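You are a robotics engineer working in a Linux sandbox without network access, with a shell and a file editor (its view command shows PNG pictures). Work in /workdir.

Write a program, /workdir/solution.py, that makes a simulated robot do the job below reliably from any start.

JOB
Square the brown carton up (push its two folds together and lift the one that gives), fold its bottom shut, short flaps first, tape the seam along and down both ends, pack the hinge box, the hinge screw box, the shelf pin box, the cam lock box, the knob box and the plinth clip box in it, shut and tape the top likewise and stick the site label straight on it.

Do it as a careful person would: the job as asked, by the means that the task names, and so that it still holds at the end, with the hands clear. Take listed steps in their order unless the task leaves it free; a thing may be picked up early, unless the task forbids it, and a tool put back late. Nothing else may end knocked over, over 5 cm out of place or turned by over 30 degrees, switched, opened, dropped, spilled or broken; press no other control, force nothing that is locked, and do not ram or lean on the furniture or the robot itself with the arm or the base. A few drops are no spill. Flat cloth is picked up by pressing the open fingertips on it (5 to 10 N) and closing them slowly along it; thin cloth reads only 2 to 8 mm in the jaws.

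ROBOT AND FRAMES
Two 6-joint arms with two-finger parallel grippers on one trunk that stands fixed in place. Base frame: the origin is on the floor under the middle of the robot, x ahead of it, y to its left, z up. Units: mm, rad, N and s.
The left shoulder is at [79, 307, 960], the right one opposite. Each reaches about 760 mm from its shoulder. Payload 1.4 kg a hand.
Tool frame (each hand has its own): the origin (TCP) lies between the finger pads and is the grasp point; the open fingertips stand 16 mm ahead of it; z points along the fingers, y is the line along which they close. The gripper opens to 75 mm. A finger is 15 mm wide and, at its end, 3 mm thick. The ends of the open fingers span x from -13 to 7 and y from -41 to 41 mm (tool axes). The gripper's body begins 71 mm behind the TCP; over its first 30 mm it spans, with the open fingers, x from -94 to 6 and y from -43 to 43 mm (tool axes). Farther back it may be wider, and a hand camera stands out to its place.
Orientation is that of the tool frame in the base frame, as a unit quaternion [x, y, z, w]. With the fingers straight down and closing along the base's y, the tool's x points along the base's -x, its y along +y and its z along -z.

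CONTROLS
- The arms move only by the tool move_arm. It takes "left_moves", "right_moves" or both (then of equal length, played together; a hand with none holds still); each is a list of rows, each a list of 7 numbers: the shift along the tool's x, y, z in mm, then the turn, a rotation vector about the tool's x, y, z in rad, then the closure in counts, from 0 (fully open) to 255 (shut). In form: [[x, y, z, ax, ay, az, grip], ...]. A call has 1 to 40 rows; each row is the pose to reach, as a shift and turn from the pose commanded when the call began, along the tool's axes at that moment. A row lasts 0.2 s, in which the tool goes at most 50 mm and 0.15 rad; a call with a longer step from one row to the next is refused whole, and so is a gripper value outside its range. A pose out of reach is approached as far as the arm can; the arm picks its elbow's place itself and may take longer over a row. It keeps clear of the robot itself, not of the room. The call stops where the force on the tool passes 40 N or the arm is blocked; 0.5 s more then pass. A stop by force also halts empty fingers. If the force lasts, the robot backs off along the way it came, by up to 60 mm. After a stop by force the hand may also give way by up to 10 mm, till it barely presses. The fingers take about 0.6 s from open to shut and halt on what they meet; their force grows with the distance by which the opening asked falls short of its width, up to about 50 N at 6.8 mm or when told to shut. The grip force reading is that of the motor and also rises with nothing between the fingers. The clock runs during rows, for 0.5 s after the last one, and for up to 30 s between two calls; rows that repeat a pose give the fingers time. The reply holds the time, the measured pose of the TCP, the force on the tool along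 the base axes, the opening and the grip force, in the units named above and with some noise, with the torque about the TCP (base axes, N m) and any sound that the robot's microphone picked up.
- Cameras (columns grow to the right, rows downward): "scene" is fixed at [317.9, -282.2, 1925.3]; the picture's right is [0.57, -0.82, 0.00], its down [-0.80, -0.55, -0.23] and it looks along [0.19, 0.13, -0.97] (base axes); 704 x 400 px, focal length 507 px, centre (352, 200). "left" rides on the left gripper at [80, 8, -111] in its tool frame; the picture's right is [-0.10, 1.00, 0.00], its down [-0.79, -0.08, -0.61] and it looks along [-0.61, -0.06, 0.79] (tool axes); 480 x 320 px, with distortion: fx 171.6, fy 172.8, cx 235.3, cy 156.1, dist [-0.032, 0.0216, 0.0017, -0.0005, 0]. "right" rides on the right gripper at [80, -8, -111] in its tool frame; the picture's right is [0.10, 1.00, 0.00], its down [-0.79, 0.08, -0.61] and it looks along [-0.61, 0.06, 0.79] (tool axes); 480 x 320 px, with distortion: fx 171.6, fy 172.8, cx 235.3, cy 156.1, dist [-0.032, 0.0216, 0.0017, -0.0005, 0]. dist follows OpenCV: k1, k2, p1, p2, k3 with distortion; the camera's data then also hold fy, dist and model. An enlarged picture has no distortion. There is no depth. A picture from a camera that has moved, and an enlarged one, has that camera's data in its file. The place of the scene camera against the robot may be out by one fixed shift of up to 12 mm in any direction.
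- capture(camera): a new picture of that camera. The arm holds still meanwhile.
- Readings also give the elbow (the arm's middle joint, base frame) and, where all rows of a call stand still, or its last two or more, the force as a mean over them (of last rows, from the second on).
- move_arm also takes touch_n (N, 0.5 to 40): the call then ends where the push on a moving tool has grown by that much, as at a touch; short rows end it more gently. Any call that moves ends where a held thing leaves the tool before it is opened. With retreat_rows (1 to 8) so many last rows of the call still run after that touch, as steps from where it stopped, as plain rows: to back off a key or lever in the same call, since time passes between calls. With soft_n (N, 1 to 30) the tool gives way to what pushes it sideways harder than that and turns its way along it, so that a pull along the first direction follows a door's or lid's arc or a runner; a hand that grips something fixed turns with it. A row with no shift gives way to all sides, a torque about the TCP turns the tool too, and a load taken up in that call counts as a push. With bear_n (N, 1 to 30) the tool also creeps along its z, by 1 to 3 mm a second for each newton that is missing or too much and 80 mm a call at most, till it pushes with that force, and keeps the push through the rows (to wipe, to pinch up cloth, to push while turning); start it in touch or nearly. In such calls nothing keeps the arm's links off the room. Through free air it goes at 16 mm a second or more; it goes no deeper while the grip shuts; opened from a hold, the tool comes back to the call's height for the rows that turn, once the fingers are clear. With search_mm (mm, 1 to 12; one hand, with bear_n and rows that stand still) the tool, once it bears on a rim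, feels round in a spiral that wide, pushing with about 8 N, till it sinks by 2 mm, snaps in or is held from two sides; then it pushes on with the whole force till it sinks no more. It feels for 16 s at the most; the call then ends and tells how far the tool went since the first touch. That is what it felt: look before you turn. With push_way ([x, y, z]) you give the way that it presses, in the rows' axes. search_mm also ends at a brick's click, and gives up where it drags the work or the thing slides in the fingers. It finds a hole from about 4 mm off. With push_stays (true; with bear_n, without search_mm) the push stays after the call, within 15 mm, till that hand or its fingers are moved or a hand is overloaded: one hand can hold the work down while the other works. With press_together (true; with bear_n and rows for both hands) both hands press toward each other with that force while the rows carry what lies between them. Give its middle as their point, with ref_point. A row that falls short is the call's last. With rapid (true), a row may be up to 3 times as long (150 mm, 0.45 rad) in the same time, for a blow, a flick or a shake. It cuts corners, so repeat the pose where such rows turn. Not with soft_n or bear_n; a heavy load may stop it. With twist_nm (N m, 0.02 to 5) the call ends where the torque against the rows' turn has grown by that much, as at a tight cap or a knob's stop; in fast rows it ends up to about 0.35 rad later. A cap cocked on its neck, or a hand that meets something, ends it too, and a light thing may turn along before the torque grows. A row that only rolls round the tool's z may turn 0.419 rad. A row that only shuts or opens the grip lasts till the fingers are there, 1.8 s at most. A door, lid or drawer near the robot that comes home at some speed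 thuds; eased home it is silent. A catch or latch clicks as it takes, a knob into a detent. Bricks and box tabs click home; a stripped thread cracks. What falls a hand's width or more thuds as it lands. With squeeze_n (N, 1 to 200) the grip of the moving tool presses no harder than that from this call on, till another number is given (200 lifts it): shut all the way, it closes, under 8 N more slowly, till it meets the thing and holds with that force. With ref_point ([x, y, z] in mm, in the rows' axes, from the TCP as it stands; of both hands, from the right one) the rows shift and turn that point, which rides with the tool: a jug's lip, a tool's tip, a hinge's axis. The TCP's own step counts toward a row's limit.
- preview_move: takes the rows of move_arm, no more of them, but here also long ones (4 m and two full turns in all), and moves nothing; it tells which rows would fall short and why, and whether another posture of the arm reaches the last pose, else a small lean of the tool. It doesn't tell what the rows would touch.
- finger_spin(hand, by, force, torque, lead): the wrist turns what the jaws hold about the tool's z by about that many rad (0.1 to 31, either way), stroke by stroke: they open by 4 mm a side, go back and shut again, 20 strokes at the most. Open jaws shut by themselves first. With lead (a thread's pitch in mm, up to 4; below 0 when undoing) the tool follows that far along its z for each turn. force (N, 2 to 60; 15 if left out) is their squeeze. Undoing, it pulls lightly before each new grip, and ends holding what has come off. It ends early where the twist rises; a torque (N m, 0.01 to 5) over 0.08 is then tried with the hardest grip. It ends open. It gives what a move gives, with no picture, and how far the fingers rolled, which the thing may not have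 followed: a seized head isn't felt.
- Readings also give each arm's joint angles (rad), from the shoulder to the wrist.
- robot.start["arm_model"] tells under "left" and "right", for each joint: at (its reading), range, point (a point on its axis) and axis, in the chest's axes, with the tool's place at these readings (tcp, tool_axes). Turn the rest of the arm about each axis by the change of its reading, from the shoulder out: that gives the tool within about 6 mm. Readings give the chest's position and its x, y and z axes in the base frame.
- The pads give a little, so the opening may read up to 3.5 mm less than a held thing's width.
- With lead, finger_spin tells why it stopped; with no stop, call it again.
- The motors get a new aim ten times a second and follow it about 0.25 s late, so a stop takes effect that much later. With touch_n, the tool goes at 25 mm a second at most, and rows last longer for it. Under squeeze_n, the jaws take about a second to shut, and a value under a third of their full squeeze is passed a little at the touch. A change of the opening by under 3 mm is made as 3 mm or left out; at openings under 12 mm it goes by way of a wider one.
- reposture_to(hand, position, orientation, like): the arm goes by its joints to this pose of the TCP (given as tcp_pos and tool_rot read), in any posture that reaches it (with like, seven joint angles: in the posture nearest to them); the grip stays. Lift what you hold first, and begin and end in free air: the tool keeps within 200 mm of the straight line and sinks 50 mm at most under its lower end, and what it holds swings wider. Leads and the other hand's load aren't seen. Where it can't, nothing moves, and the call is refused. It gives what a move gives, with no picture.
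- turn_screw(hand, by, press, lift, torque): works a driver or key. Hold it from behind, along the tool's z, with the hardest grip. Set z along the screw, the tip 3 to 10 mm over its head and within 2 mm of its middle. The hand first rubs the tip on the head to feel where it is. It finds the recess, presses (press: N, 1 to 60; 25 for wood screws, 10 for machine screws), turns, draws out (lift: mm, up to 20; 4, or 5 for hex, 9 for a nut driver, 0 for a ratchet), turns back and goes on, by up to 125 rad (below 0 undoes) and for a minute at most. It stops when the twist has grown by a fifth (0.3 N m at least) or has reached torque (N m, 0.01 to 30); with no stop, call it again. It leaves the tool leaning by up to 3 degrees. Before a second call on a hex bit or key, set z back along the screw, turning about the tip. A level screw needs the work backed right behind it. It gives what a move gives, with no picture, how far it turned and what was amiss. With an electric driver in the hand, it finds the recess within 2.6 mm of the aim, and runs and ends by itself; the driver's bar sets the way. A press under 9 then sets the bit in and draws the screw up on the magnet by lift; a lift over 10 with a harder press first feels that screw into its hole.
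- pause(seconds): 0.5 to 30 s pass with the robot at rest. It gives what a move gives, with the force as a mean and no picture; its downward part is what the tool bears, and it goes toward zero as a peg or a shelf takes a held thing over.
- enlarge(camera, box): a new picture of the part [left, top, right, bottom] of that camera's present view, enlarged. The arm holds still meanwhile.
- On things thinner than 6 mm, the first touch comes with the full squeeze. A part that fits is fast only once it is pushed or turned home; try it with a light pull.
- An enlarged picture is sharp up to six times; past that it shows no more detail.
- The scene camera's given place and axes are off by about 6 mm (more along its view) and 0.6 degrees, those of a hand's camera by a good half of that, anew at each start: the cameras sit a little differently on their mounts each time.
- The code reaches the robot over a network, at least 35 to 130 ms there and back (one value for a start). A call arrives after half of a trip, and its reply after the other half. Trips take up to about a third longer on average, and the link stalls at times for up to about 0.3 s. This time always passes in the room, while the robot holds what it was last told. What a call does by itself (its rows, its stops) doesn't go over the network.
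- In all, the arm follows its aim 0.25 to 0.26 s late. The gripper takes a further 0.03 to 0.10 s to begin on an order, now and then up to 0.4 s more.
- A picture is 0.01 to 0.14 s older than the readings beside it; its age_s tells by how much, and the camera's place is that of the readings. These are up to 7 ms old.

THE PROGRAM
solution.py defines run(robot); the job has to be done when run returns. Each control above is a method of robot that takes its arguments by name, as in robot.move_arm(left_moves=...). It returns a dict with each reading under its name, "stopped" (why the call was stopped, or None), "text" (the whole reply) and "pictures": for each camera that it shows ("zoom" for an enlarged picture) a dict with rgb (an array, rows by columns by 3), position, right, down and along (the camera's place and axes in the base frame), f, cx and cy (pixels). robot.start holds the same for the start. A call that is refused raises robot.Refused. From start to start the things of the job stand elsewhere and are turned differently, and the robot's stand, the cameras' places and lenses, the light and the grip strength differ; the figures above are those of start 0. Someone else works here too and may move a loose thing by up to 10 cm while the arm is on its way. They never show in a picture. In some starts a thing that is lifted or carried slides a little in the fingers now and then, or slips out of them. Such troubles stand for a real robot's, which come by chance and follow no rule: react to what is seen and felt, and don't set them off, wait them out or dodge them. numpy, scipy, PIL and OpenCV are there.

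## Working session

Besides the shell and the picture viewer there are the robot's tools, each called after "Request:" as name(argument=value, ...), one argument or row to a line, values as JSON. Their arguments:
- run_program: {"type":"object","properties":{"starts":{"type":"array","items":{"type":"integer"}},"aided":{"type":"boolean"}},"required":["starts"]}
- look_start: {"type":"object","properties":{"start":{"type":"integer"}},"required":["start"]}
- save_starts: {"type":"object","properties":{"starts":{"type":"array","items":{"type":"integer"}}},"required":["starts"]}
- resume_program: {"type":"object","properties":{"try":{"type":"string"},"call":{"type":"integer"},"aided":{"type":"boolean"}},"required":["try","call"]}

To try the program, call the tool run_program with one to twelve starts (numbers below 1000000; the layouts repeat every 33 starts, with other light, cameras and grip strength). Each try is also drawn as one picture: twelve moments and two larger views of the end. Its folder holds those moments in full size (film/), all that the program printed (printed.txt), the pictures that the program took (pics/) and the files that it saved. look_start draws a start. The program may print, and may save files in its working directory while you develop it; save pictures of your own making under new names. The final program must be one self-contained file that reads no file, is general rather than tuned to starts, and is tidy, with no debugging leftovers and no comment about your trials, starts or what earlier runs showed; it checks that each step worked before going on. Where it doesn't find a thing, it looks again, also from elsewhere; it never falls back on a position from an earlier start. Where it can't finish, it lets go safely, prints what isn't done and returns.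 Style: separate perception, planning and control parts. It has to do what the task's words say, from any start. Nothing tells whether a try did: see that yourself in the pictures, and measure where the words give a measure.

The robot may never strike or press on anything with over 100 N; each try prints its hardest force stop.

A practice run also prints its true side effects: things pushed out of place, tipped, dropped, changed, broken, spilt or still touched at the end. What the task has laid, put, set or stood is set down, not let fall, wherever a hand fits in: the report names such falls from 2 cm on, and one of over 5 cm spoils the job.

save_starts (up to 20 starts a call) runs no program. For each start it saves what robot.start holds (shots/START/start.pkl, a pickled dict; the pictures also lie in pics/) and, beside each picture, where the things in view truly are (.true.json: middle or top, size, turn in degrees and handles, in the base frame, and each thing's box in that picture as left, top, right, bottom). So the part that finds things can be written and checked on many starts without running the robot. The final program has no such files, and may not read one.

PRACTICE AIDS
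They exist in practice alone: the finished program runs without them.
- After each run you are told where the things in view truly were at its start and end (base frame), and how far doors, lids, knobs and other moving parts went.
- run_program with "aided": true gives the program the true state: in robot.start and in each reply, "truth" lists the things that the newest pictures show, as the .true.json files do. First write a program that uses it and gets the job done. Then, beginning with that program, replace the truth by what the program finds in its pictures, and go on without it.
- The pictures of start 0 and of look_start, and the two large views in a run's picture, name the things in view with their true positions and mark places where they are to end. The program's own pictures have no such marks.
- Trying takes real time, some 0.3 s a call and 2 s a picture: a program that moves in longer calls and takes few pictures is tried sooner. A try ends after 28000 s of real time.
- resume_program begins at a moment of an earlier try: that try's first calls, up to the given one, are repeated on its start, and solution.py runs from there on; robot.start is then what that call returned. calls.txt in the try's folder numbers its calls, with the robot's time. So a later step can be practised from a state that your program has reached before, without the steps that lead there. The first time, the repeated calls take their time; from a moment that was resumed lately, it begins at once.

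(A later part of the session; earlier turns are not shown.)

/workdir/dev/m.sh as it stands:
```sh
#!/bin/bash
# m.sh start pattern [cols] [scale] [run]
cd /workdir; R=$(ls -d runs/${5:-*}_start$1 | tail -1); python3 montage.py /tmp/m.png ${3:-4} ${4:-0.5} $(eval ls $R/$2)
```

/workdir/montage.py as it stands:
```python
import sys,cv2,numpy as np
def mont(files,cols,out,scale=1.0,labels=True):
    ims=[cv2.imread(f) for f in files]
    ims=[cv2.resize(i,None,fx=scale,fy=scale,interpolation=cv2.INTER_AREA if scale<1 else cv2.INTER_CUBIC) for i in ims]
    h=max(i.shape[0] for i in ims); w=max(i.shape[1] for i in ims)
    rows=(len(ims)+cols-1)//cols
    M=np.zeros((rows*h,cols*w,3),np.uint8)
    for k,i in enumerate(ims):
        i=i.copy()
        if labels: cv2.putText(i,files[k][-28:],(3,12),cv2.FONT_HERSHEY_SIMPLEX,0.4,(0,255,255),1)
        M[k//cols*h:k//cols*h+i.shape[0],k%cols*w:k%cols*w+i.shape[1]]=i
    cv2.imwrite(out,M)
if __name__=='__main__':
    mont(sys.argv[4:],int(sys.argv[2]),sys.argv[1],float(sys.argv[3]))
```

```bash
cd /workdir && cat dev/p_skills.py dev/z_job.py
```

```text
# ======================================================================================
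# Control: the steps of the job
# ======================================================================================

class Skill:
    """What all steps of the job have in common."""

    def __init__(self, job):
        self.job, self.rig, self.world, self.eyes, self.planner = job, job.rig, job.world, job.eyes, job.planner
        self.carton, self.gun, self.left, self.right = job.world.carton, job.world.gun, job.rig.left, job.rig.right

    def approach(self, thing, *manoeuvres, among_boxes=False):
        """Go to where the manoeuvres begin, look at the thing once more and shift them to match."""
        before, middle = thing.place, thing.corners().mean(0)
        log('plan', *map(dm, manoeuvres))  # dev
        if min(manoeuvre.ease for manoeuvre in manoeuvres) < 0:
            raise Trouble(f"the hands have no room to work on the {thing.name}")
        first, second = (self.rig.hands[side] for side in (manoeuvres[0].side, other(manoeuvres[0].side)))
        if not second.busy:
            self.eyes.give_way(second, middle, manoeuvres[0].balls(first.arm))
        for manoeuvre in manoeuvres:
            self.rig.travel(self.rig.hands[manoeuvre.side], manoeuvre.outline()[0], self.world.blocks())
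        stood = [hand.aim for hand in self.rig.hands.values()]
        self.eyes.find(thing)
        shift, angle = before.gap(thing.place)
        if shift > 12 or angle > 6 * DEG or stood != [hand.aim for hand in self.rig.hands.values()]:
            raise Trouble(f"the {thing.name} is not where it was")
        if among_boxes and self.eyes.boxes_moved():
            raise Trouble("a box is not where it was")
        return [each.varied(frame=thing.place @ before.inv() @ each.frame) for each in manoeuvres]

    def together(self, plans, speed, steps_of):
        self.rig.move(speed, settle=2, **{plan.side: steps_of(plan) for plan in plans})

    def look_at_carton(self, spread_doubt=1.0, flap_doubt=3.0, **expected):
        """Locate the carton, whose spread and flaps may differ by so many degrees from what is expected."""
        vars(self.carton).update(expected, doubt=np.append(spread_doubt, np.broadcast_to(flap_doubt, 4)) * DEG)
        self.eyes.find(self.carton)
        self.carton.doubt = np.minimum(self.carton.doubt, 3 * DEG)
        carton_truth()  # dev

    def pinch(self, hand, step, squeeze, way_back):
        """Shut the fingers on a flap."""
        self.rig.move(20, settle=4, squeeze_n=squeeze, **{hand.side: step})
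        if not 1.5 < hand.gap < 7:
            self.rig.move(100, **{hand.side: [40.0, 40.0, *way_back]})
            raise Trouble("the fingers missed the flap")

    def carry(self, carry, width, load, squeeze):
        """From the beginning of a carrying manoeuvre: take hold of the thing and lift it."""
        hand = self.rig.hands[carry.side]
        self.rig.move(120, settle=1, **{hand.side: [carry.at(carry.frame, up, carry.opening) for up in (40, 0)]})
        self.rig.move(settle=4, squeeze_n=squeeze, **{hand.side: SHUT})
        if abs(hand.gap - width) > 6:
            self.rig.move(**{hand.side: [OPEN] * 3 + [carry.at(carry.frame, carry.rise, OPEN)]})
            raise Trouble("the fingers did not close on it as they should")
        hand.load = load


class Squarer(Skill):
    """Opens the flat carton into a square tube."""

    def __init__(self, job):
        super().__init__(job)
        self.height, self.push, self.good_enough = 8.5, 18.0, Planner.GOOD

    def square(self):
        while self.carton.spread < Carton.STILL_FLAT and self.make_room():
            pass
        anchor, fork, _ = self.planner.squaring()
        fork, anchor = self.approach(self.carton, fork, anchor, among_boxes=True)
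        self.rig.move(80, left=anchor.landing(), right=fork.entry())
        if self.carton.spread < Carton.STILL_FLAT:
            self.pop(anchor, fork)
        self.overbend(anchor, fork)
        self.look_at_carton(15)
        if self.carton.spread < 82 * DEG:
            raise Trouble("the carton springs back")

    def make_room(self):
        """Move the gun and the flat carton if the hands need it; True if the carton should be judged again."""
        gun_place, carton_place = self.planner.making_room(self.good_enough)
        if gun_place:
            self.job.taper.lay_gun(gun_place)
        if carton_place:
            self.slide(carton_place)
        self.good_enough /= 3
        return carton_place and self.good_enough > 0.04

    def slide(self, goal):
        plans = self.approach(self.carton, *self.planner.sliding(goal))
        self.together(plans, 60, lambda plan: [plan.at(0, 0), plan.at(0, 0, 6)])
        self.together(plans, 60, lambda plan: [plan.at(0, 0, 6, 1.7), plan.at(1, 0, 6, 2.3)])
        self.together(plans, 60, lambda plan: [plan.at(1, 0, 6), plan.at(1, 0), plan.at(1, 50)])
        self.look_at_carton(1, 0.5, place=goal)

    def bend(self, anchor, fork, spreads, **state):
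        pushes = [max(0.0, fork.force(spread)[0] - 1.5) for spread in spreads]
        self.rig.move(80, settle=2, left=[anchor.at(0, 0, push, 8, **state) for push in pushes],
                      right=[fork.on(spread, shifted=state.get("shifted", 0), down=1) for spread in spreads])

    def pop(self, anchor, fork):
        """Push the two folds together and lift the right one; what is felt sets the next attempt."""
        _, y, z = self.meet_fold(fork)
        self.rig.move(60, left=anchor.at(0, 0, 7, 9), right=fork.at(y, z, 9))
        flat = self.span()
        log('   flat', flat, fork.frame.inv() @ self.right.at @ Fork.PAD_END, fork.frame.inv() @ self.left.at @ TIP_CORNER)  # dev
        if flat > 385:
            self.rig.move(60, settle=5, left=[anchor.at(0, 0, push - 1, 10) for push in (9, self.push)],
                          right=[fork.at(y, z + 24, push, 0.5 - push / 18) for push in (9, self.push)])
        if self.span() < 380:
            self.height -= 1.5
            raise Trouble("a finger slipped over the fold")
        self.bend(anchor, fork, (20, 28, 36, 45))
        log('   span', flat - self.span())  # dev
        if not 7 < flat - self.span() < 32:
            self.height, self.push = self.height + 0.9, min(self.push + 4, 26)
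            raise Trouble("the carton did not open")
        vars(self.carton).update(vars(self.carton.opened(40 * DEG, 0)))

    def span(self):
        return np.linalg.norm(self.right.at @ Fork.PAD_END - self.left.at @ TIP_CORNER)

    def meet_fold(self, fork):
        """Feel for the table, then bring the fingertip against the end of the fold; returns where it is."""
        def tip_after(*points):
            self.rig.move(40, settle=2, right=[fork.at(*point) for point in points])
            return fork.frame.inv() @ self.right.at @ Fork.PAD_END

        wanted = tip_after((-306, 8), (-306, -3, 0, -3))[2] + self.height
        aimed = 2 * wanted - tip_after((-306, wanted), (-297, wanted))[2]
        return tip_after((-280, aimed))

    def overbend(self, anchor, fork):
        """Bend the walls well past square, since they spring back."""
        spread = max(75.0, self.carton.spread / DEG)
        self.bend(anchor, fork, np.linspace(self.carton.spread / DEG, spread, 5))
        fork = fork.seated(self.right.at, spread)
        vars(self.carton).update(vars(self.carton.opened(88 * DEG, fork.shift)))
        self.rig.move(60, left=anchor.shifting(), right=[fork.on(spread, 0.8, share, down=1) for share in (0, 0, 0.8, 1, 1)])
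        self.bend(anchor, fork, (90, 100, 108), shifted=1, clear=1)
        fork = fork.seated(self.right.at, 108)
        self.rig.move(150, left=[anchor.at(0, 0, 0, 5, 1, 1), *anchor.leaving()], right=fork.on(108, 0.4, 1, down=6))
        self.rig.move(80, settle=30, right=[fork.on(each, 0.4, 1, down=5) for each in (115, 123, 131, 139)])
        self.rig.move(80, right=[fork.on(each, 0, 1, off) for each, off in ((135, 0), (120, 0), (105, 2), (90, 8), (85, 50))])


class Turner(Skill):
    """Stands the carton up and lays it down."""

    def stand_up(self):
        plan, = self.approach(self.carton, self.planner.standing_up(self.carton), among_boxes=True)
        self.rig.move(100, right=plan.entry() + plan.hooking())
        self.pinch(self.right, plan.pinch(), 25, plan.hooking()[::-1] + plan.entry()[::-1])
        self.rig.move(120, settle=3, right=plan.carrying())
        self.rig.move(35, settle=2, right=plan.tipping())
        self.rig.move(80, right=plan.leaving())
        self.look_at_carton(8, 10, lying=False, place=plan.goal.stepped(StandUp.LANDING))

    def lay_down(self):
        plans = self.approach(self.carton, *self.planner.laying_down(), among_boxes=True)
        self.together(plans, 40, lambda plan: [plan.at(0, 0, off=12), plan.at(0, 0, off=-2), plan.at(0, 0, push=6)])
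        self.together(plans, 100, lambda plan: plan.lifting(6))
        st('hang'); peek()  # dev
        self.together(plans, 80, lambda plan: plan.lowering(6))
        st('lay'); peek()  # dev
        self.together(plans, 80, lambda plan: [plan.at(1, 90), plan.at(1, 90, off=40)])
        self.look_at_carton(2, 5, **vars(self.carton.laid_down(plans[0].goal)))


class Folder(Skill):
    """Folds the flaps of the end that faces up, the short ones first."""

    def fold(self):
        self.bend_short_flaps()
        self.tuck_left_flap()
        if self.carton.other_end_shut:
            self.crease_far_flap()
        else:
            self.crease(Carton.FAR, -1)
        self.crease(Carton.NEAR, 1)

    def plan(self, kind, flap, **given):
        return self.planner.suit(kind(self.carton.crease(flap), **given), self.carton)

    def bend_short_flaps(self):
        right, left = self.approach(self.carton, self.plan(RightFlap, Carton.RIGHT), self.plan(LeftFlap, Carton.LEFT))
        straddle = self.plan(Straddle, Carton.RIGHT, inward=1)
        log('plan', dm(straddle))  # dev
        self.rig.move(100, left=left.backing(), right=right.entry())
        self.pinch(self.right, right.on(0, 0, SHUT), 25, right.entry()[:1])
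        self.rig.move(60, 0.4, right=right.bending())
        self.rig.move(60, settle=3, right=right.pushing())
        st('right flap'); peek()  # dev
        self.rig.move(80, right=[*right.leaving()[:2], *(straddle.at(*row) for row in Straddle.SQUEEZING[:2]), straddle.bracing()])
        st('braced'); peek()  # dev
        self.rig.move(100, left=left.rising())
        rows = left.folding()
        self.rig.move(60, settle=3, left=[left.at(*row) for row in rows], right=[straddle.bracing(row[2]) for row in rows])
        st('left flap'); peek()  # dev
        self.rig.move(100, left=left.leaving(), right=straddle.bracing())
        if not self.carton.other_end_shut:
            self.rig.move(30, settle=5, right=[straddle.at(*row) for row in Straddle.SQUEEZING[3:]])
            st('squeezed', ['right']); peek()  # dev
        self.rig.move(100, right=[straddle.at(*row) for row in Straddle.LEAVING])
        self.carton.flaps = vec(64, 64 if self.carton.other_end_shut else 82, 0, 0) * DEG
        self.look_at_carton(4, (10, 10, 3, 3))

    def tuck_left_flap(self):
        """Overbend the left flap so that it stays down by itself."""
        straddle, = self.approach(self.carton, self.plan(Straddle, Carton.LEFT, inward=-1))
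        self.rig.move(80, right=[straddle.at(*row) for row in Straddle.SQUEEZING[:3]])
        st('straddle', ['right']); peek()  # dev
        self.rig.move(30, settle=5, right=[straddle.at(*row) for row in Straddle.SQUEEZING[3:]])
        st('squeezed', ['right']); peek()  # dev
        self.rig.move(100, right=[straddle.at(*row) for row in Straddle.LEAVING])
        self.carton.flaps[Carton.LEFT] = 82 * DEG
        self.look_at_carton(4, (10, 3, 3, 3))

    def crease_far_flap(self):
        """The right hand keeps the right flap down till the far flap reaches over it."""
        hold, flap = self.approach(self.carton, self.plan(HoldDown, Carton.RIGHT), self.plan(LongFlap, Carton.FAR, inward=-1))
        self.take_flap(flap)
        self.rig.move(60, settle=1, right=[hold.at(35), hold.at(0, 4)])
        st('held'); peek()  # dev
        self.rig.move(80, left=[flap.at(angle, down=10) for angle in (15, 30, 45)])
        st('far 45'); peek()  # dev
        self.rig.move(100, right=[hold.at(0), hold.at(100)])
        self.finish_crease(flap, Carton.FAR, 45)

    def crease(self, which, inward):
        self.eyes.watch(self.right, self.carton.top().p)
        flap, = self.approach(self.carton, self.plan(LongFlap, which, inward=inward))
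        self.take_flap(flap)
        self.finish_crease(flap, which, 0)

    def take_flap(self, flap):
        self.rig.move(100, left=flap.at(0, 40))
        self.pinch(self.left, flap.at(0), 35, flap.outline()[:1])
        self.rig.move(80, left=flap.at(0, down=10))

    def finish_crease(self, flap, which, angle):
        self.rig.move(80, settle=3, left=[flap.at(each, down=10) for each in np.linspace(angle, 80, 7)])
        st('80', ['left']); peek()  # dev
        self.rig.move(80, left=[flap.at(each, down=down) for each, down in ((70, 8), (60, 5), (50, 2), (40, 0))])
        self.rig.move(100, left=[30.0, 30.0, flap.outline()[-1]])
        self.carton.flaps[[Carton.RIGHT, which]] = 84 * DEG, 40 * DEG
        self.look_at_carton(3, (3, 3, 10, 10))


class Taper(Skill):
    """Handles the tape gun."""

    HANDLE_WIDTH = 22.0

    def lay_gun(self, goal):
        carry, = self.approach(self.gun, self.planner.carrying_gun(goal))
        self.gun.taken_from = self.gun.home
        self.carry(carry, self.HANDLE_WIDTH, Gun.load(carry.held()), 200)
        self.rig.move(80, settle=2, right=[carry.at(place, up, SHUT) for place, up in ((carry.frame, 18), (goal, 18), (goal, 0))])
        self.right.load = Load()
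        self.rig.move(right=[carry.at(goal, 0, SHUT), *[carry.opening] * 3, carry.at(goal, carry.rise, carry.opening)])
        self.gun.place = goal
        self.eyes.find(self.gun)

    def park_gun(self):
        self.lay_gun(self.planner.gun_parking())

    def tape(self):
        hold, = self.approach(self.gun, self.planner.holding_gun(self.gun.place))
        self.carry(hold, self.HANDLE_WIDTH, Gun.load(hold.held()), 200)
        self.gun.place, self.right.busy = None, True
        self.rig.move(60, right=hold.at(hold.frame, hold.rise, SHUT))
        st('gun up', ['right'])  # dev
        top = self.carton.top()
        stroke, press = self.approach(self.carton, self.planner.suit(Stroke(top, held=hold.held()), self.carton),
                                      self.planner.suit(Press(top), self.carton))
        self.rig.move(80, settle=1, left=[press.flat(*row) for row in Press.SHUTTING])
        st('pressed', ['left']); peek()  # dev
        self.left.busy = True
        self.look_at_carton(3, 2, flaps=np.full(4, math.pi / 2))
        checkpoint(self.job, 'pressed' + str(int(self.carton.other_end_shut)))  # dev
        self.stroke(stroke.varied(frame=self.carton.top()), press)
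        self.left.busy = False
        self.rig.travel(self.right, hold.at(hold.frame, hold.rise, SHUT), self.world.blocks())
        self.rig.move(60, settle=2, right=hold.at(hold.frame, 0, SHUT))
        self.right.load, self.gun.place, self.right.busy = Load(), hold.frame, False
        self.rig.move(right=[hold.at(hold.frame, 0, SHUT), *[hold.opening] * 3, hold.at(hold.frame, hold.rise, hold.opening)])
        self.eyes.find(self.gun)
        self.look_at_carton(3, 5)

    def stroke(self, stroke, press):
        def roll(speed, steps):
            self.rig.move(speed, settle=1, right=steps)
            log('   roller', I(stroke.frame.inv() @ self.right.at @ steps[0].part), 'push', stroke.frame.R.T @ self.right.push(steps[0].part)); peek(self.right.at @ steps[0].part, 140)  # dev
            return stroke.frame.inv() @ self.right.at @ steps[0].part

        wall = roll(50, [stroke.at(-Stroke.WALL, -Stroke.DOWN, 82, push) for push in (0, 4)])[1]
        roll(40, stroke.rising(wall))
        top = roll(60, stroke.over_first_corner(wall) + [stroke.at(wall + 24, Stroke.TOP, 76, 0, -Stroke.TOP_PUSH)])[2]
        roll(70, stroke.along(top, (-70, 72), (4, 70)))
        astride = press.varied(frame=stroke.frame)
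        self.rig.move(120, settle=1, left=[*(press.flat(*row) for row in Press.LIFTING),
                                           *(astride.astride(*row) for row in ((60,), (10,), (0,), (0, 18)))])
        wall += 2 * Stroke.WALL
        top = roll(70, stroke.along(top, (60, 55), (wall - 24, 42)))[2]
        wall = roll(60, stroke.over_last_corner(wall, top) + [stroke.at(wall, top - 24, 42, -4)])[1]
        low = roll(40, stroke.sinking(wall, top))[2]
        roll(40, [stroke.at(wall, low, 50, -4)])
        roll(40, [stroke.at(wall, low, 58, -4)])
        roll(80, [stroke.at(*row) for row in ((wall + 5, low, 58), (wall + 25, low, 50), (wall + 25, 50, 50), (0, 70, 70))])
        self.rig.move(120, left=[astride.astride(0), astride.astride(60)])


class Job:
    def __init__(self, robot):
        self.rig, self.world = Rig(robot), World()
        self.eyes = Lookout(self.rig, self.world)
        self.planner = Planner({side: hand.arm for side, hand in self.rig.hands.items()}, self.world)
        self.equip()

    def equip(self):
        self.squarer, self.turner, self.taper = Squarer(self), Turner(self), Taper(self)
        self.folder = Folder(self)

    def persist(self, step, *things, attempts=4):
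        """Do a step; after a trouble let go, look at the things again and have another go."""
        for left in reversed(range(attempts)):
            try:
                return step()
            except Trouble as trouble:
                log('TROUBLE', trouble)  # dev
                self.rig.let_go()
                if not left:
                    raise
                print(f"Trying again, since {trouble}.")
                for thing in things:
                    self.eyes.find(thing)

    def square(self):
        self.persist(self.squarer.square, self.world.carton, attempts=7)
```

```bash
cd /workdir && cat dev/g_moves.py
```

```text
# ======================================================================================
# Planning: the manoeuvres (their angles are in degrees)
# ======================================================================================

def sin(degrees):
    return math.sin(degrees * DEG)


def cos(degrees):
    return math.cos(degrees * DEG)


def tilted(point, axis, degrees):
    return Pose(point, turn(axis, degrees * DEG))


class Manoeuvre:
    """The steps of one hand in a frame. Its choices, each listed best first, are made to suit the room."""

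    side, choices = "right", {}

    def __init__(self, frame, **given):
        self.frame, self.ease = frame, 0.0
        vars(self).update(given)

    def varied(self, **changes):
        return type(self)(**{**vars(self), **changes})

    def step(self, pose, opening, force=NO_FORCE, part=TIP):
        return Step(self.frame @ pose, opening, self.frame.R @ force, part)

    def load(self):
        return Load()

    def outline(self):
        """Enough of its steps to judge the room that it needs; the first is where it begins."""
        raise NotImplementedError

    def balls(self, arm):
        """Balls that cover the arm all through its outline."""
        return np.vstack([arm_balls(arm, arm.joints(step.pose), np.vstack([hand_balls(step.opening), self.load().balls]))
                          for step in self.outline()])

    def suited(self, arms, obstacles):
        """The same manoeuvre with its open choices made and its ease rated."""
        free = {name: values for name, values in self.choices.items() if name not in vars(self)}

        def variant(ranks):
            return self.varied(**{name: free[name][rank] for name, rank in zip(free, ranks)})

        def ease_of(ranks):
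            trial = variant(ranks)
            return ease(arms[trial.side], trial.outline(), obstacles, trial.load())

        options = itertools.product(*(range(len(values)) for values in free.values()))
        best, found = choose(options, ease_of, lambda ranks: 0.06 * sum(ranks))
        return variant(best).varied(ease=found)


class Glance(Manoeuvre):
    """A hand's camera looks at the origin of the frame from that hand's side of the table."""

    choices = dict(distance=(400, 480, 320, 560), slope=(40, 28, 52, 18), bearing=(65, 45, 85, 25, 105))

    def outline(self):
        bearing = -self.bearing if self.side == "left" else self.bearing
        camera = facing((0, 0, 0), bearing, self.slope, 90).stepped((0, 0, -self.distance))
        return [self.step(camera @ self.camera.inv(), OPEN)]


class Slide(Manoeuvre):
    """A fingertip on the flat carton that takes it to a goal, together with one of the other hand."""

    choices = dict(pitch=(80, 70, 60), lean=(10, 20), along=(0, -40))

    def at(self, share, up, down=0.0, drag=0.0):
        sign = 1 if self.side == "left" else -1
        frame = self.frame.toward(self.goal, share)
        pose = facing((self.along, 160 * sign, 10 + up), 0, self.pitch, 0, -self.lean * sign, TIP_CORNER)
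        way = self.goal @ pose.p - self.frame @ pose.p
        return Step(frame @ pose, SHUT, way * drag / (1 + np.linalg.norm(way)) - EZ * down, TIP_CORNER)

    def outline(self):
        return [self.at(0, 50), self.at(0, 0), self.at(0.5, 0), self.at(1, 0), self.at(1, 50)]


class Anchor(Manoeuvre):
    """The shut left hand on the table beside the left fold; later it shifts the carton and leans clear of it."""

    side, choices = "left", dict(pitch=(85, 75, 65, 55), lean=(22, 32, 42))

    def at(self, out, up, push=0.0, down=0.0, shifted=0.0, clear=0.0):
        clear = max(clear, np.interp(self.spread, (70, 100), (0, 1)))
        point = (self.along, 125 + out - self.shift * shifted, up)
        pose = facing(point, 0, self.pitch, 0, -self.lean - (45 - self.lean) * clear, TIP_CORNER)
        return self.step(pose, SHUT, vec(0, -push, -down), TIP_CORNER)

    def landing(self):
        return [self.at(5, 10), self.at(4, 4), self.at(0, 3), self.at(0, 0, down=8)]

    def shifting(self):
        return [self.at(0, 0, 2, 2), self.at(0, 5, 3), self.at(0, 5, 3, 0, 0.8, 0.3), self.at(0, 5, 3, 0, 1, 1),
                self.at(0, 0, 2, 5, 1, 1)]

    def leaving(self):
        return [self.at(out, up, shifted=1, clear=1) for out, up in ((0, 0), (8, 20), (60, 75), (150, 130))]

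    def outline(self):
        return [self.at(10, 50), self.at(5, 8), self.at(0, 8, shifted=1, clear=1), *self.leaving()[1:]]


class Fork(Manoeuvre):
    """The open right hand on the right fold: one pad pushes it, and the other finger keeps the top wall down."""

    choices = dict(pitch=(88, 80, 72, 64, 56))
    LEAN = 14.0
    PAD_END = vec(7, -OPEN / 2, 16)
    drop = FULL_DROP = OPEN * sin(LEAN)

    @staticmethod
    def force(spread):
        """Sideways and upward: the push toward the other fold that bends the walls at this angle."""
        torque = np.interp(spread, (30, 45), (560, 450))
        return vec(240 + 170 * cos(spread), -170 * sin(spread)) * torque / (170 * 240 * sin(spread))

    def at(self, y, z, push=0.0, lift=0.0):
        pose = facing((self.along - 7, y, z), 0, self.pitch, 0, self.LEAN, self.PAD_END)
        return self.step(pose, OPEN, vec(0, push, lift), self.PAD_END)

    def on(self, spread, effort=1.0, shifted=0.0, off=0.0, down=0.0):
        push, lift = self.force(spread) * effort
        y = -123 - 170 * cos(spread) + self.drop * min(sin(self.LEAN), cos(spread) / sin(spread)) - self.shift * shifted
        return self.at(y - min(off, 15), 6 + 170 * sin(spread) - self.drop + off, push, lift - down)

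    def seated(self, tool, spread):
        """The same manoeuvre for a fingertip that has come to sit this far below the fold."""
        height = (self.frame.inv() @ tool @ self.PAD_END)[2]
        return self.varied(drop=np.clip(6 + 170 * sin(spread) - height, 0, self.FULL_DROP))

    def entry(self):
        if self.spread < Carton.STILL_FLAT / DEG:
            return [self.at(-306, 60), self.at(-306, 8)]
        return [self.on(self.spread, 0, off=off) for off in (50, 8)]

    def outline(self):
        return [*self.entry(), self.on(max(self.spread, 45)), self.on(75), self.on(75, shifted=1),
                self.on(145, shifted=1), self.on(85, 0, 1, 50)]


class StandUp(Manoeuvre):
    """Hooks the lying carton's upper flap, pinches it, carries the carton to a goal and tips it onto its far end.

    The frame and the goal lie on the edge that it tips over.
    """

    choices = dict(hook=(30, 35, 40, 45), hang=(80, 75, 70, 65), roll=(90, -90))
    LANDING = vec(Carton.HALF_WIDTH - 3, 0, 0)

    def at(self, share, tilt, pitch, opening, slack=0.0, up=0.0, back=0.0):
        edge = self.frame.toward(self.goal, share).moved(EZ * up)
        flap_end = edge @ tilted((0, 0, 0), EY, tilt) @ tilted((-self.length, 0, 174), EY, pitch - tilt)
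        return Step(flap_end @ facing((22 - back, 0, slack), 0, 0, self.roll), opening)

    def entry(self):
        return [self.at(0, 0, self.hook, 70, slack, back=back) for slack, back in ((-8, 28), (22, 0))]

    def hooking(self):
        return [self.at(0, self.hook * share, self.hook, opening, slack)
                for share, opening, slack in ((0.33, 56, 24), (0.66, 42, 18), (1, 26, 10))]

    def pinch(self):
        return self.at(0, self.hook, self.hook, SHUT)

    def carrying(self):
        tilts = {share: self.hook + (self.hang - self.hook) * share for share in (0.1, 0.25, 0.5, 0.75, 1)}
        return [self.at(share, tilt, tilt, SHUT, up=16) for share, tilt in tilts.items()]

    def tipping(self):
        rows = *[(self.hang, SHUT)] * 3, *[(self.hang, 24)] * 4, (82, 36), (85, 50)
        return [self.at(1, tilt, self.hang, opening) for tilt, opening in rows]

    def leaving(self):
        return self.at(1, 85, self.hang, 50, back=60)

    def outline(self):
        return [*self.entry(), self.pinch(), *self.carrying()[2::2], self.tipping()[-1], self.leaving()]


class RightFlap(Manoeuvre):
    """The right hand pinches the right flap, bends it and pushes it down; the frame lies on its crease."""

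    choices = dict(pitch=(75, 68, 61))
    REACH = 54.0

    def on(self, angle, lean, opening, reach=REACH, off=2.0, force=NO_FORCE):
        point = (-5, reach * sin(angle) - off * cos(angle), reach * cos(angle) + off * sin(angle))
        tip = vec(0, -max(opening, 4) / 2, 16)
        pose = facing(point, 0, self.pitch, 0, -lean, tip)
        return self.step(pose, opening, force, pose.inv() @ (-5, 0, 0) if opening == SHUT else tip)

    def entry(self):
        return [self.on(0, 0, 50, reach, 25) for reach in (108, self.REACH)]

    def bending(self):
        return [self.on(angle, angle, SHUT, force=-EZ * down) for angle, down in ((10, 6), (25, 6), (40, 5), (52, 3))]

    def pushing(self):
        rows = (54, 52, 12, 2), (54, 52, 25, 3), (54, 52, 40, 4), (54, 52, 50, 5), (65, 30, 50, 7), (80, 10, 50, 8), (104, 0, 50, 8)
        return [self.on(angle, lean, opening, force=vec(0, 0.7 * cos(angle), -sin(angle)) * push)
                for angle, lean, opening, push in rows]

    def leaving(self):
        return [self.on(75, 0, 50), self.on(35, 0, 50, 75), self.on(20, 0, 50, 105)]

    def outline(self):
        return [*self.entry(), self.bending()[-1], self.pushing()[-1], *self.leaving()]


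class LeftFlap(Manoeuvre):
    """The left fingertips fold the left flap, then back its wall; the frame lies on its crease."""

    side, choices = "left", dict(pitch=(42, 35, 28, 21), heading=(-85, -75))
    FOLDING = ((-4, 65, 0, 0), (12, 63, 4, 1), (35, 57, 4.5, 2.5), (55, 42, 3.5, 4), (64, 20, 1.5, 5), (62, 0, 0, 6))

    def at(self, inward, up, push=0.0, down=0.0):
        pitch = np.interp(inward, (35, 60), (min(25, self.pitch), self.pitch))
        return self.step(facing((0, -inward, up), self.heading, pitch), SHUT, vec(0, -push, -down))

    def folding(self):
        """Rows of how far inward and up the fingertips are, and how hard they push inward and down."""
        return [*self.FOLDING, (60, 6 - 60 * sin(self.pitch - 6), -1, 6)]

    def backing(self):
        return [self.at(-30, -15), self.at(-5, -15)]

    def rising(self):
        return [self.at(-18, 0), self.at(-18, 65)]

    def leaving(self):
        return [self.at(60, 20), self.at(40, 50), self.at(-30, 50)]

    def outline(self):
        return [*self.backing(), *self.rising(), *(self.at(*row) for row in self.folding()[2:])]


class Straddle(Manoeuvre):
    """Astride a short wall, the right hand squeezes its flap so far in that it stays down.

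    The frame lies on the crease, and inward is the sign of the way along y into the carton.
    """

    choices = dict(pitch=(80, 73, 66, 59))
    # inward, up, opening, downward force
    SQUEEZING = ((40, 26, 70, 1), (44, 0, 70, 6), (38, -24, 66, 8), (36, -26, 42, 8), (24, -28, 28, 7), (14, -28, 17, 5))
    LEAVING = ((25, -26, 40, 0), (38, -20, 70, 0), (40, 10, 70, 0), (36, 100, 70, 0))

    def at(self, inward, up, opening, down=0.0, push=0.0):
        tip = vec(0, self.inward * opening / 2, 16)
        pose = facing((-8, self.inward * inward, up), 0, self.pitch - max(up, 0) / 7, 0, 18 * self.inward, tip)
        return self.step(pose, opening, vec(0, push, -down), tip)

    def bracing(self, push=0.0):
        """Holds the flap in, which keeps the walls square, and backs the wall against the other hand."""
        return self.at(42, -22, 52, 8, push)

    def outline(self):
        return [self.at(*row) for row in (self.LEAVING[-1], self.SQUEEZING[2], self.SQUEEZING[-1])]


class HoldDown(Manoeuvre):
    """The shut right hand, turned along the seam, keeps the right flap down; the frame lies on its crease."""

    choices = dict(slant=(8, 14, 20), pitch=(100, 92, 84))

    def at(self, up, down=0.0):
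        pose = tilted((self.slant - 22, 52 - up / 3, up), EY, -self.slant) @ facing((0, 0, 0), -90, self.pitch)
        return self.step(pose, SHUT, -EZ * down)

    def outline(self):
        return [self.at(60), self.at(0, 4), self.at(100)]


class LongFlap(Manoeuvre):
    """The left hand pinches the end of a long flap and creases it; the frame lies on the crease."""

    side, choices = "left", dict(pitch=(12, 20, 4, 28))

    def at(self, angle, opening=SHUT, down=0.0, out=0.0):
        pose = tilted((0, 0, 0), EY, angle * self.inward) @ facing((0, 97 + out, 68), -90, self.pitch)
        return self.step(pose, opening, -EZ * down, NO_FORCE)

    def outline(self):
        return [self.at(0, 40, out=60), self.at(0, down=10), self.at(80, down=10), self.at(38, 30, out=60)]


class Press(Manoeuvre):
    """The open left hand presses both long flaps shut, and later holds the carton by its far edge."""

    side, choices = "left", dict(heading=(-105, -95, -115), pitch=(15, 25))
    # across, along, up, heading, pitch, opening, force
    SHUTTING = ((12, 55, 95, -65, 3, 75, 0), (12, 55, 70, -65, 3, 75, 0), (12, 55, 55, -65, 3, 75, 6),
                (12, 55, 35, -65, 3, 75, 10), (5, 60, 20, -72, 6, 60, 11), (0, 70, 0, -75, 15, 45, 13),
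                (0, 70, 0, -75, 15, 45, 19))
    LIFTING = ((0, 70, 0, -75, 15, 45, 5), (0, 70, 25, -75, 15, 45, 0), (60, 90, 50, -85, 15, 75, 0))

    def flat(self, across, along, up, heading, pitch, opening, force):
        pose = facing((across, along, up + 2), heading, pitch, part=TIP_CORNER)
        return self.step(pose, opening, -EZ * force, vec(7, 0, -10) if pitch < 8 else TIP_CORNER)

    def astride(self, up, force=0.0):
        corner = vec(7, -OPEN / 2, 16)
        pose = facing((64 + min(up, 11), 75, up + 2), self.heading, self.pitch, -60, part=corner)
        return self.step(pose, OPEN, -EZ * force, corner)

    def outline(self):
        return [self.flat(*row) for row in self.SHUTTING[::3]] + [self.astride(60), self.astride(0, 18)]


class Stroke(Manoeuvre):
    """The gun's roller goes up the right wall, along the seam and down the left wall."""

    WALL, TOP, DOWN = 134.0, 14.0, 52.0
    WALL_PUSH, TOP_PUSH = 5.3, 7.0

    def load(self):
        return Gun.load(self.held)

    def at(self, y, z, slope, along=0.0, up=0.0):
        """The roller at a point with a force; the handle rises at this slope ahead of it."""
        gun = Pose.aimed((0, y, z), -EX, (0, -cos(slope), -sin(slope))).stepped(-Gun.ROLLER)
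        return self.step(gun @ self.held.inv(), SHUT, vec(0, along, up), self.held @ Gun.ROLLER)

    def rising(self, wall):
        return [self.at(wall, -self.DOWN, 82, self.WALL_PUSH), self.at(wall, -8, 82, self.WALL_PUSH, 2)]

    def over_first_corner(self, wall):
        return [self.at(wall, -4, 82), self.at(wall - 4, 24, 80), self.at(wall + 24, 24, 76), self.at(wall + 24, self.TOP, 76)]

    def along(self, top, *rows):
        return [self.at(y, top, slope, 2, -self.TOP_PUSH) for y, slope in rows]

    def over_last_corner(self, wall, top):
        return [self.at(wall + y, top + z, 42) for y, z in ((-24, 0), (-17, 10), (14, 5), (14, -24), (0, -24))]

    def sinking(self, wall, top):
        return [self.at(wall, top - 24, 42, -self.WALL_PUSH), self.at(wall, top - self.TOP - self.DOWN, 40, -self.WALL_PUSH, -2)]

    def outline(self):
        return [self.at(*row) for row in ((-170, -self.DOWN, 82), (-self.WALL, -self.DOWN, 82, 5), (-self.WALL, 22, 80),
                                          (0, self.TOP, 70), (60, self.TOP, 55), (145, 22, 42),
                                          (self.WALL, -self.DOWN, 40, -5), (self.WALL, -self.DOWN, 58, -5))]


class LayDown(Manoeuvre):
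    """A fingertip on an end wall: with one of the other hand it lifts the carton, lets it swing and lays it down.

    The frame and the goal lie on the far edge of the carton's foot.
    """

    choices = dict(pitch=(80, 70, 60, 50, 40), last_pitch=(80, 70, 60, 50), lean=(48, 58, 68))
    PIVOT = vec(-152, 0, 157)

    def at(self, share, tilt, height=None, off=0.0, push=0.0, lift=0.0):
        sign, frame = 1 if self.side == "left" else -1, self.frame.toward(self.goal, share)
        x, _, z = turn(EY, tilt * DEG) @ self.PIVOT
        pitch, corner = self.pitch + (self.last_pitch - self.pitch) * share, vec(7, sign * OPEN / 2, 16)
        pose = facing((x, (124 + off) * sign, height or z), 0, pitch, 0, -sign * self.lean, corner)
        return Step(frame @ pose, OPEN, frame.R @ (0, -sign * push, lift), corner)

    def lifting(self, push):
        return [self.at(*row, push=push, lift=0.6) for row in ((0.1, 15), (0.4, 25, 222), (0.7, 38, 230), (1, 52, 232))]

    def lowering(self, push):
        return [self.at(1, tilt, push=push) for tilt in (56, 70, 80, 90)] + [self.at(1, 90, push=push, lift=-1)]

    def outline(self):
        return [self.at(0, 0, off=35), self.at(0, 0, push=6), *self.lifting(6)[1::2], self.at(1, 90, push=6),
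                self.at(1, 90, off=40)]


class Carry(Manoeuvre):
    """Takes a thing from its place, which is the frame, and sets it down at a goal."""

    rise = 70.0

    def grasp(self):
        """The tool's pose in the frame of the thing's place."""
        raise NotImplementedError

    def at(self, place, up, opening):
        return Step((place @ self.grasp()).moved(EZ * up), opening)

    def outline(self):
        return [self.at(place, up, self.opening) for place in (self.frame, self.goal) for up in (self.rise, 0)]


class GunCarry(Carry):
    """By the handle from behind, to lay the gun down elsewhere."""

    choices, opening = dict(pitch=(75, 65, 55)), 55.0

    def grasp(self):
        return facing((-62 + 0.4 * (75 - self.pitch), Gun.HANDLE_Y, Gun.MIDDLE_HEIGHT), 0, self.pitch)

    def held(self):
        return self.grasp().inv() @ Pose((0, 0, Gun.MIDDLE_HEIGHT))


class GunHold(GunCarry):
    """By the handle with the hand turned round, as taping needs it."""

    choices, opening = dict(pitch=(105, 112)), 55.0

    def grasp(self):
        return facing((-45, Gun.HANDLE_Y, Gun.MIDDLE_HEIGHT), 180, self.pitch)
```

```bash
cd /workdir && ls runs/060_start7/peek* && dev/m.sh 7 'peek_*.jpg' 2 0.9 && cat dev/m_rig.py dev/b_arm.py
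```

```text
runs/060_start7/peek_0121.jpg
runs/060_start7/peek_0123.jpg
runs/060_start7/peek_0126.jpg
runs/060_start7/peek_0129.jpg


# ======================================================================================
# Control: the robot's calls in terms of real poses in the base frame
# ======================================================================================

class Hand:
    """What one hand was told and what it reads."""

    def __init__(self, side):
        self.side, self.arm = side, Arm(side)
        self.read = self.told = self.aim = self.gap = None
        self.opening, self.load, self.in_step, self.busy = OPEN, Load(), False, False

    @property
    def at(self):
        return self.arm.real(self.read)

    def push(self, part=TIP):
        """The force that a part of the hand exerts, judged by how far the soft arm is held off its aim."""
        return self.arm.push(self.read, self.told, part, self.load)

    def shape(self):
        """Balls that cover the hand and its load, in the tool frame."""
        return np.vstack([hand_balls(self.gap), self.load.balls])

    def balls(self):
        return arm_balls(self.arm, self.arm.joints(self.read) + self.arm.offsets, self.shape())


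class Rig:
    """Turns paths of the hands into the robot's calls."""

    ROW_TIME = 0.2

    def __init__(self, robot):
        self.robot, self.heard = robot, []
        self.hands = {side: Hand(side) for side in SIDES}
        self.left, self.right = self.hands.values()
        self.note(robot.start)
        for hand in self.hands.values():
            hand.told = hand.aim = hand.read

    def note(self, reply):
        for side, hand in self.hands.items():
            hand.read = Pose(reply[side + "_tcp_pos"], Rotation.from_quat(reply[side + "_tool_rot"]).as_matrix())
            hand.gap = reply[side + "_finger_gap"]
        for sounds in re.findall("heard: (.*)", reply["text"]):
            self.heard += sounds.split(", ")
        return reply

    def move(self, speed=200.0, spin=0.6, settle=0, left=None, right=None, **options):
        """Go through waypoints, each a step, a pose or an opening."""
        paths = {hand: self._waypoints(hand, path)
                 for hand, path in ((self.left, left), (self.right, right)) if path is not None}
        rows = self._rows(paths, speed, spin)
        for hand in rows:
            rows[hand] += rows[hand][-1:] * settle
            allowed = min(-0.03, hand.arm.room(hand.aim) - 0.01)
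            if any(hand.arm.room(pose) < max(allowed, -0.5) for pose, _ in rows[hand]):
                raise Trouble(f"the {hand.side} hand cannot reach that far")
        while any(rows.values()):
            count = min(self._rows_in_one_call(hand, rows[hand]) for hand in rows)
            done = self._play({hand: rows[hand][:count] for hand in rows}, options)
            rows = {hand: rows[hand][done:] for hand in rows}

    @staticmethod
    def _waypoints(hand, path):
        points = [(hand.aim, hand.opening)]
        for goal in path if isinstance(path, list) else [path]:
            aim, opening = points[-1]
            if isinstance(goal, (Pose, Step)):
                step = Step(goal) if isinstance(goal, Pose) else goal
                aim, goal = hand.arm.aim(step, hand.load), step.opening
            points.append((aim, opening if goal is None else goal))
        return points

    def _rows(self, paths, speed, spin):
        """Cut the hands' paths into rows of equal time, keeping the hands in step."""
        count = max(map(len, paths.values()))
        paths = {hand: path + path[-1:] * (count - len(path)) for hand, path in paths.items()}
        times = [0.0]
        for k in range(1, count):
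            gaps = np.array([path[k - 1][0].gap(path[k][0]) for path in paths.values()])
            needed = (gaps / (speed, spin)).max() / self.ROW_TIME
            times.append(times[-1] + (needed if needed > 1e-6 else 1.0))
        rows = {hand: [] for hand in paths}
        for place in np.interp(np.linspace(0, times[-1], math.ceil(times[-1]) + 1)[1:], times, range(count)):
            k = max(1, math.ceil(place - 1e-9))
            for hand, path in paths.items():
                rows[hand].append((path[k - 1][0].toward(path[k][0], place - k + 1), path[k][1]))
        return rows

    @staticmethod
    def _rows_in_one_call(hand, rows):
        for count, (pose, _) in enumerate(rows[:40]):
            if hand.aim.gap(pose)[1] > 2.0:
                return count
        return min(40, len(rows))

    def _play(self, rows, options):
        """One call; returns the number of rows that it did."""
        told = {hand: [hand.arm.reading(pose) for pose, _ in steps] for hand, steps in rows.items()}
        moves = {}
        for hand, steps in rows.items():
            shifts = [hand.told.inv() @ pose for pose in told[hand]]
            moves[hand.side + "_moves"] = [[*shift.p.tolist(), *rotvec(shift.R).tolist(), self._closure(opening)]
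                                           for shift, (_, opening) in zip(shifts, steps)]
        try:
            reply = self.note(self.robot.move_arm(**moves, **options))
        except self.robot.Refused as refusal:
            raise Trouble(f"a move was refused: {refusal}") from refusal
        news = " ".join(line for line in reply["text"].split("\n") if re.search("^stopped in|out of reach", line))
        last_row = re.search(r"row (\d+)", news)
        done = min(int(last_row[1]) if last_row else math.inf, *map(len, rows.values()))
        for hand, steps in rows.items():
            (hand.aim, hand.opening), hand.told = steps[done - 1], told[hand][done - 1]
        if reply["stopped"] or news:
            stopped = [self.hands[side] for side in re.findall("(left|right) hand", news)] or rows
            for hand in stopped:
                hand.told, hand.aim, hand.in_step = hand.read, hand.at, False
            if "left the tool" not in news or any(hand.load.weight for hand in stopped):
                raise Trouble(news or reply["stopped"])
        return done

    @staticmethod
    def _closure(opening):
        return round(255 * (1 - min(max(opening / OPEN, 0), 1)))

    def travel(self, hand, step, blocks, speed=220.0):
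        """Go through free air to a step, round the blocks and the other arm."""
        opening = hand.opening if step.opening is None else step.opening
        shape = hand.shape() if opening == hand.opening else np.vstack([hand.shape(), hand_balls(opening)])
        obstacles = Obstacles(blocks, self.hands[other(hand.side)].balls())
        way = plan_way(hand.arm, hand.at, step.pose, shape, obstacles, 25.0)
        if way is None:
            raise Trouble(f"there is no free way for the {hand.side} hand")
        self.move(speed, **{hand.side: [Step(pose, opening) for pose in way]})
        self.get_in_step(hand)

    def let_go(self):
        """Stop pushing, open the fingers that hold something and back off along them."""
        for hand in self.hands.values():
            hand.load, hand.busy = Load(), False
        with contextlib.suppress(Trouble):
            self.move(**{side: hand.at for side, hand in self.hands.items()})
        for hand in self.hands.values():
            opening = min(hand.gap + 20, OPEN) if hand.gap > hand.opening + 1 else hand.opening
            ways = [hand.at.stepped((0, 0, -back)).moved(EZ * up) for back, up in ((55, 15), (55, 0), (25, 0), (0, 25), (0, 0))]
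            with contextlib.suppress(Trouble):
                way = next((way for way in ways if hand.arm.room(way) > 0.02), hand.at)
                self.move(100, **{hand.side: [opening, opening, way]})

    def get_in_step(self, hand):
        """After a stop the robot's own aim is only roughly known; a move by the joints sets it anew."""
        if not hand.in_step:
            with contextlib.suppress(self.robot.Refused):
                self.note(self.robot.reposture_to(hand=hand.side, position=hand.told.p.tolist(),
                                                  orientation=Rotation.from_matrix(hand.told.R).as_quat().tolist()))
                hand.in_step = True


# A waypoint of a hand: its pose, its opening, and the force that a part of it exerts there.
Step = collections.namedtuple("Step", "pose opening force part", defaults=(None, NO_FORCE, TIP))

# What a hand carries, in its tool frame: balls that cover it, its weight and its centre of mass.
Load = collections.namedtuple("Load", "balls weight balance", defaults=(np.zeros((0, 4)), 0.0, TIP))


class Arm:
    """An arm's kinematics, with the errors by which the real arm differs from its readings.

    The joints are swing, shoulder, elbow, pitch, yaw and roll. The errors are a small turn and
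    shift of each joint's frame and of the camera's seat; the joints also sag and have some play.
    """

    SHOULDER_OUT, UPPER_ARM, FOREARM, FOREARM_RISE, WRIST_LINK = 20.0, 264.0, 245.0, 60.0, 74.0
    LINKS = np.array([(0, 0, 0), (SHOULDER_OUT, 0, 0), (0, 0, UPPER_ARM), (FOREARM, 0, FOREARM_RISE),
                      (WRIST_LINK, 0, 0), (0, 0, 0)])
    AXES = np.array([EZ, EY, EY, EY, EZ, EX])
    WRIST_TO_TCP = vec(44.0, 0.0, 166.3)
    TOOL = Pose.aimed((0, 0, 0), EX, -EZ).stepped(WRIST_TO_TCP)
    LOW = vec(-2.58, -1.535, 0.035, -1.535, -1.535, -2.059)
    HIGH = vec(2.58, 2.059, 3.054, 1.535, 1.535, 2.059)
    USUAL = vec(0.0, 0.2, 1.9, 0.4, 0.0, 0.0)
    STIFFNESS = vec(80, 80, 80, 10, 10, 10) * 1000.0
    SAG, PLAY = vec(0, 0.3, 0, 1.1, 0, 0) * DEG / 300, vec(0, 0.1, 0.25, 0.2, 0.25, 0.15) * DEG
    ERROR_SPREAD = np.ravel(np.array([(0.3, 0.7, 0.5, 7, 3, 2), (0.1, 0.4, 0.1, 0.5, 0.5, 3), (0.1, 0.3, 0.1, 0.5, 0.5, 1),
                                      (0.1, 2.0, 0.1, 1.5, 0.5, 0.5), (0.2, 0.6, 2.0, 1.5, 0.5, 0.5),
                                      (2.5, 0.3, 0.8, 3, 0.5, 0.5), (0.25, 0.25, 0.25, 3, 2.5, 2.5)]) * np.repeat((DEG, 1), 3))

    def __init__(self, side):
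        self.side = side
        self.base = vec(60, 300 if side == "left" else -300, 960)
        self.errors = np.zeros(len(self.ERROR_SPREAD))
        self.offsets = np.zeros(6)

    def set_errors(self, errors):
        self.errors = errors
        self.offsets = self.joints(self.real_chain(self.USUAL)[1]) - self.USUAL

    def joints(self, tool):
        """The joint angles of the ideal arm for a tool pose; None if it is too far."""
        wrist = tool @ -self.WRIST_TO_TCP - self.base
        swing = math.atan2(wrist[1], wrist[0])
        c, s = math.cos(swing), math.sin(swing)
        local = np.array([[c, s, 0], [-s, c, 0], [0, 0, 1]]) @ tool.R
        yaw = math.asin(max(-1.0, min(1.0, local[1, 2])))
        pitch = math.atan2(-local[2, 2], local[0, 2])
        up = vec(math.sin(pitch), 0, math.cos(pitch))
        roll = math.atan2(up @ local[:, 1], -up @ local[:, 0])
        out = math.hypot(wrist[0], wrist[1]) - self.SHOULDER_OUT - self.WRIST_LINK * math.cos(pitch)
        high = wrist[2] + self.WRIST_LINK * math.sin(pitch)
        fore, reach = math.hypot(self.FOREARM, self.FOREARM_RISE), math.hypot(out, high)
        cos_bend = (reach ** 2 - self.UPPER_ARM ** 2 - fore ** 2) / (2 * self.UPPER_ARM * fore)
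        if abs(cos_bend) >= 1:
            return None
        bend = math.acos(cos_bend)
        shoulder = math.atan2(out, high) - math.atan2(fore * math.sin(bend), self.UPPER_ARM + fore * cos_bend)
        elbow = bend + math.atan2(self.FOREARM_RISE, self.FOREARM)
        return vec(swing, shoulder, elbow, pitch - shoulder - elbow + math.pi / 2, yaw, roll)

    def room(self, tool):
        """How far (rad) the tightest joint is from its end; below zero if the pose can't be had."""
        q = self.joints(tool)
        if q is None:
            return -1.0
        read = q - self.offsets
        stretch = min(q[2], read[2]) - math.atan2(self.FOREARM_RISE, self.FOREARM) - 0.25
        return min((read - self.LOW).min(), (self.HIGH - read).min(), stretch, math.pi / 2 - 0.03 - abs(q[4]))

    def chain(self, q, errors=None):
        """The frames of the six joints, and the tool's pose."""
        frame, frames = Pose(self.base), []
        for k, angle in enumerate(q - vec(0, 0, math.pi / 2, 0, 0, 0)):
            link = Pose(self.LINKS[k], spun(self.AXES[k] * angle))
            frame = frame @ (link if errors is None else displaced(link, errors[6 * k:6 * k + 6]))
            frames.append(frame)
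        return frames, frame @ self.TOOL

    def lines(self, frames):
        """A point and the direction of each joint's axis."""
        return np.array([f.p for f in frames]), np.array([f.R @ axis for f, axis in zip(frames, self.AXES)])

    def real_chain(self, q):
        frames, tool = self.chain(q)
        points, axes = self.lines(frames)
        levers = -np.cross(axes, tool @ (-40, 0, -110) - points)[:, 2]
        return self.chain(q + self.SAG * levers + self.PLAY * np.tanh(levers / 10), self.errors)

    def real(self, read):
        """Where the tool is when it is read at this pose."""
        q = self.joints(read)
        return read if q is None else self.real_chain(q)[1]

    def reading(self, tool):
        """The pose to command so that the tool really gets to this one."""
        read = self.chain(self.joints(tool) - self.offsets)[1]
        for _ in range(2):
            read = tool @ self.real(read).inv() @ read
        return read

    def camera(self, read, told):
        """The real pose of the hand's camera, and the twist of it that each error makes."""
        frames, tool = self.real_chain(self.joints(read))
        camera = tool @ displaced(read.inv() @ told, self.errors[36:])
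        pairs = zip(frames + [camera], [Pose()] + frames[:-1] + [tool])
        return camera, np.vstack([frame_twists(Pose(frame.p, parent.R)) for frame, parent in pairs])

    def levers(self, tool, part):
        """The torque on each joint for a unit force of a part of the hand along each axis."""
        points, axes = self.lines(self.chain(self.joints(tool))[0])
        return np.cross(axes, tool @ part - points)

    def aim(self, step, load):
        """The pose to aim at so that the soft arm, with its load, stands at the step and exerts its force."""
        q = self.joints(step.pose)
        if q is None or not (load.weight or np.any(step.force)):
            return step.pose
        torques = self.levers(step.pose, step.part) @ step.force + self.levers(step.pose, load.balance)[:, 2] * load.weight
        return self.chain(q + torques / self.STIFFNESS)[1]

    def push(self, tool, aim, part, load):
        """The force that a part of the hand exerts when the arm is held off its aim like this."""
        torques = (self.joints(aim) - self.joints(tool)) * self.STIFFNESS - self.levers(tool, load.balance)[:, 2] * load.weight
        trust = vec(1, 1, 1, 4, 4, 4)
        return np.linalg.lstsq(self.levers(tool, part) * trust[:, None], torques * trust, rcond=None)[0]


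def frame_twists(frame):
    """Unit turns about a frame's axes and unit shifts along them, as twists about the origin."""
    axes = frame.R.T
    return np.block([[axes, np.cross(frame.p, axes)], [np.zeros((3, 3)), axes]])


def displaced(frame, error):
    """A frame turned about its origin and shifted by six small values along its parent's axes."""
    return Pose(frame.p + error[3:], spun(error[:3]) @ frame.R)
```

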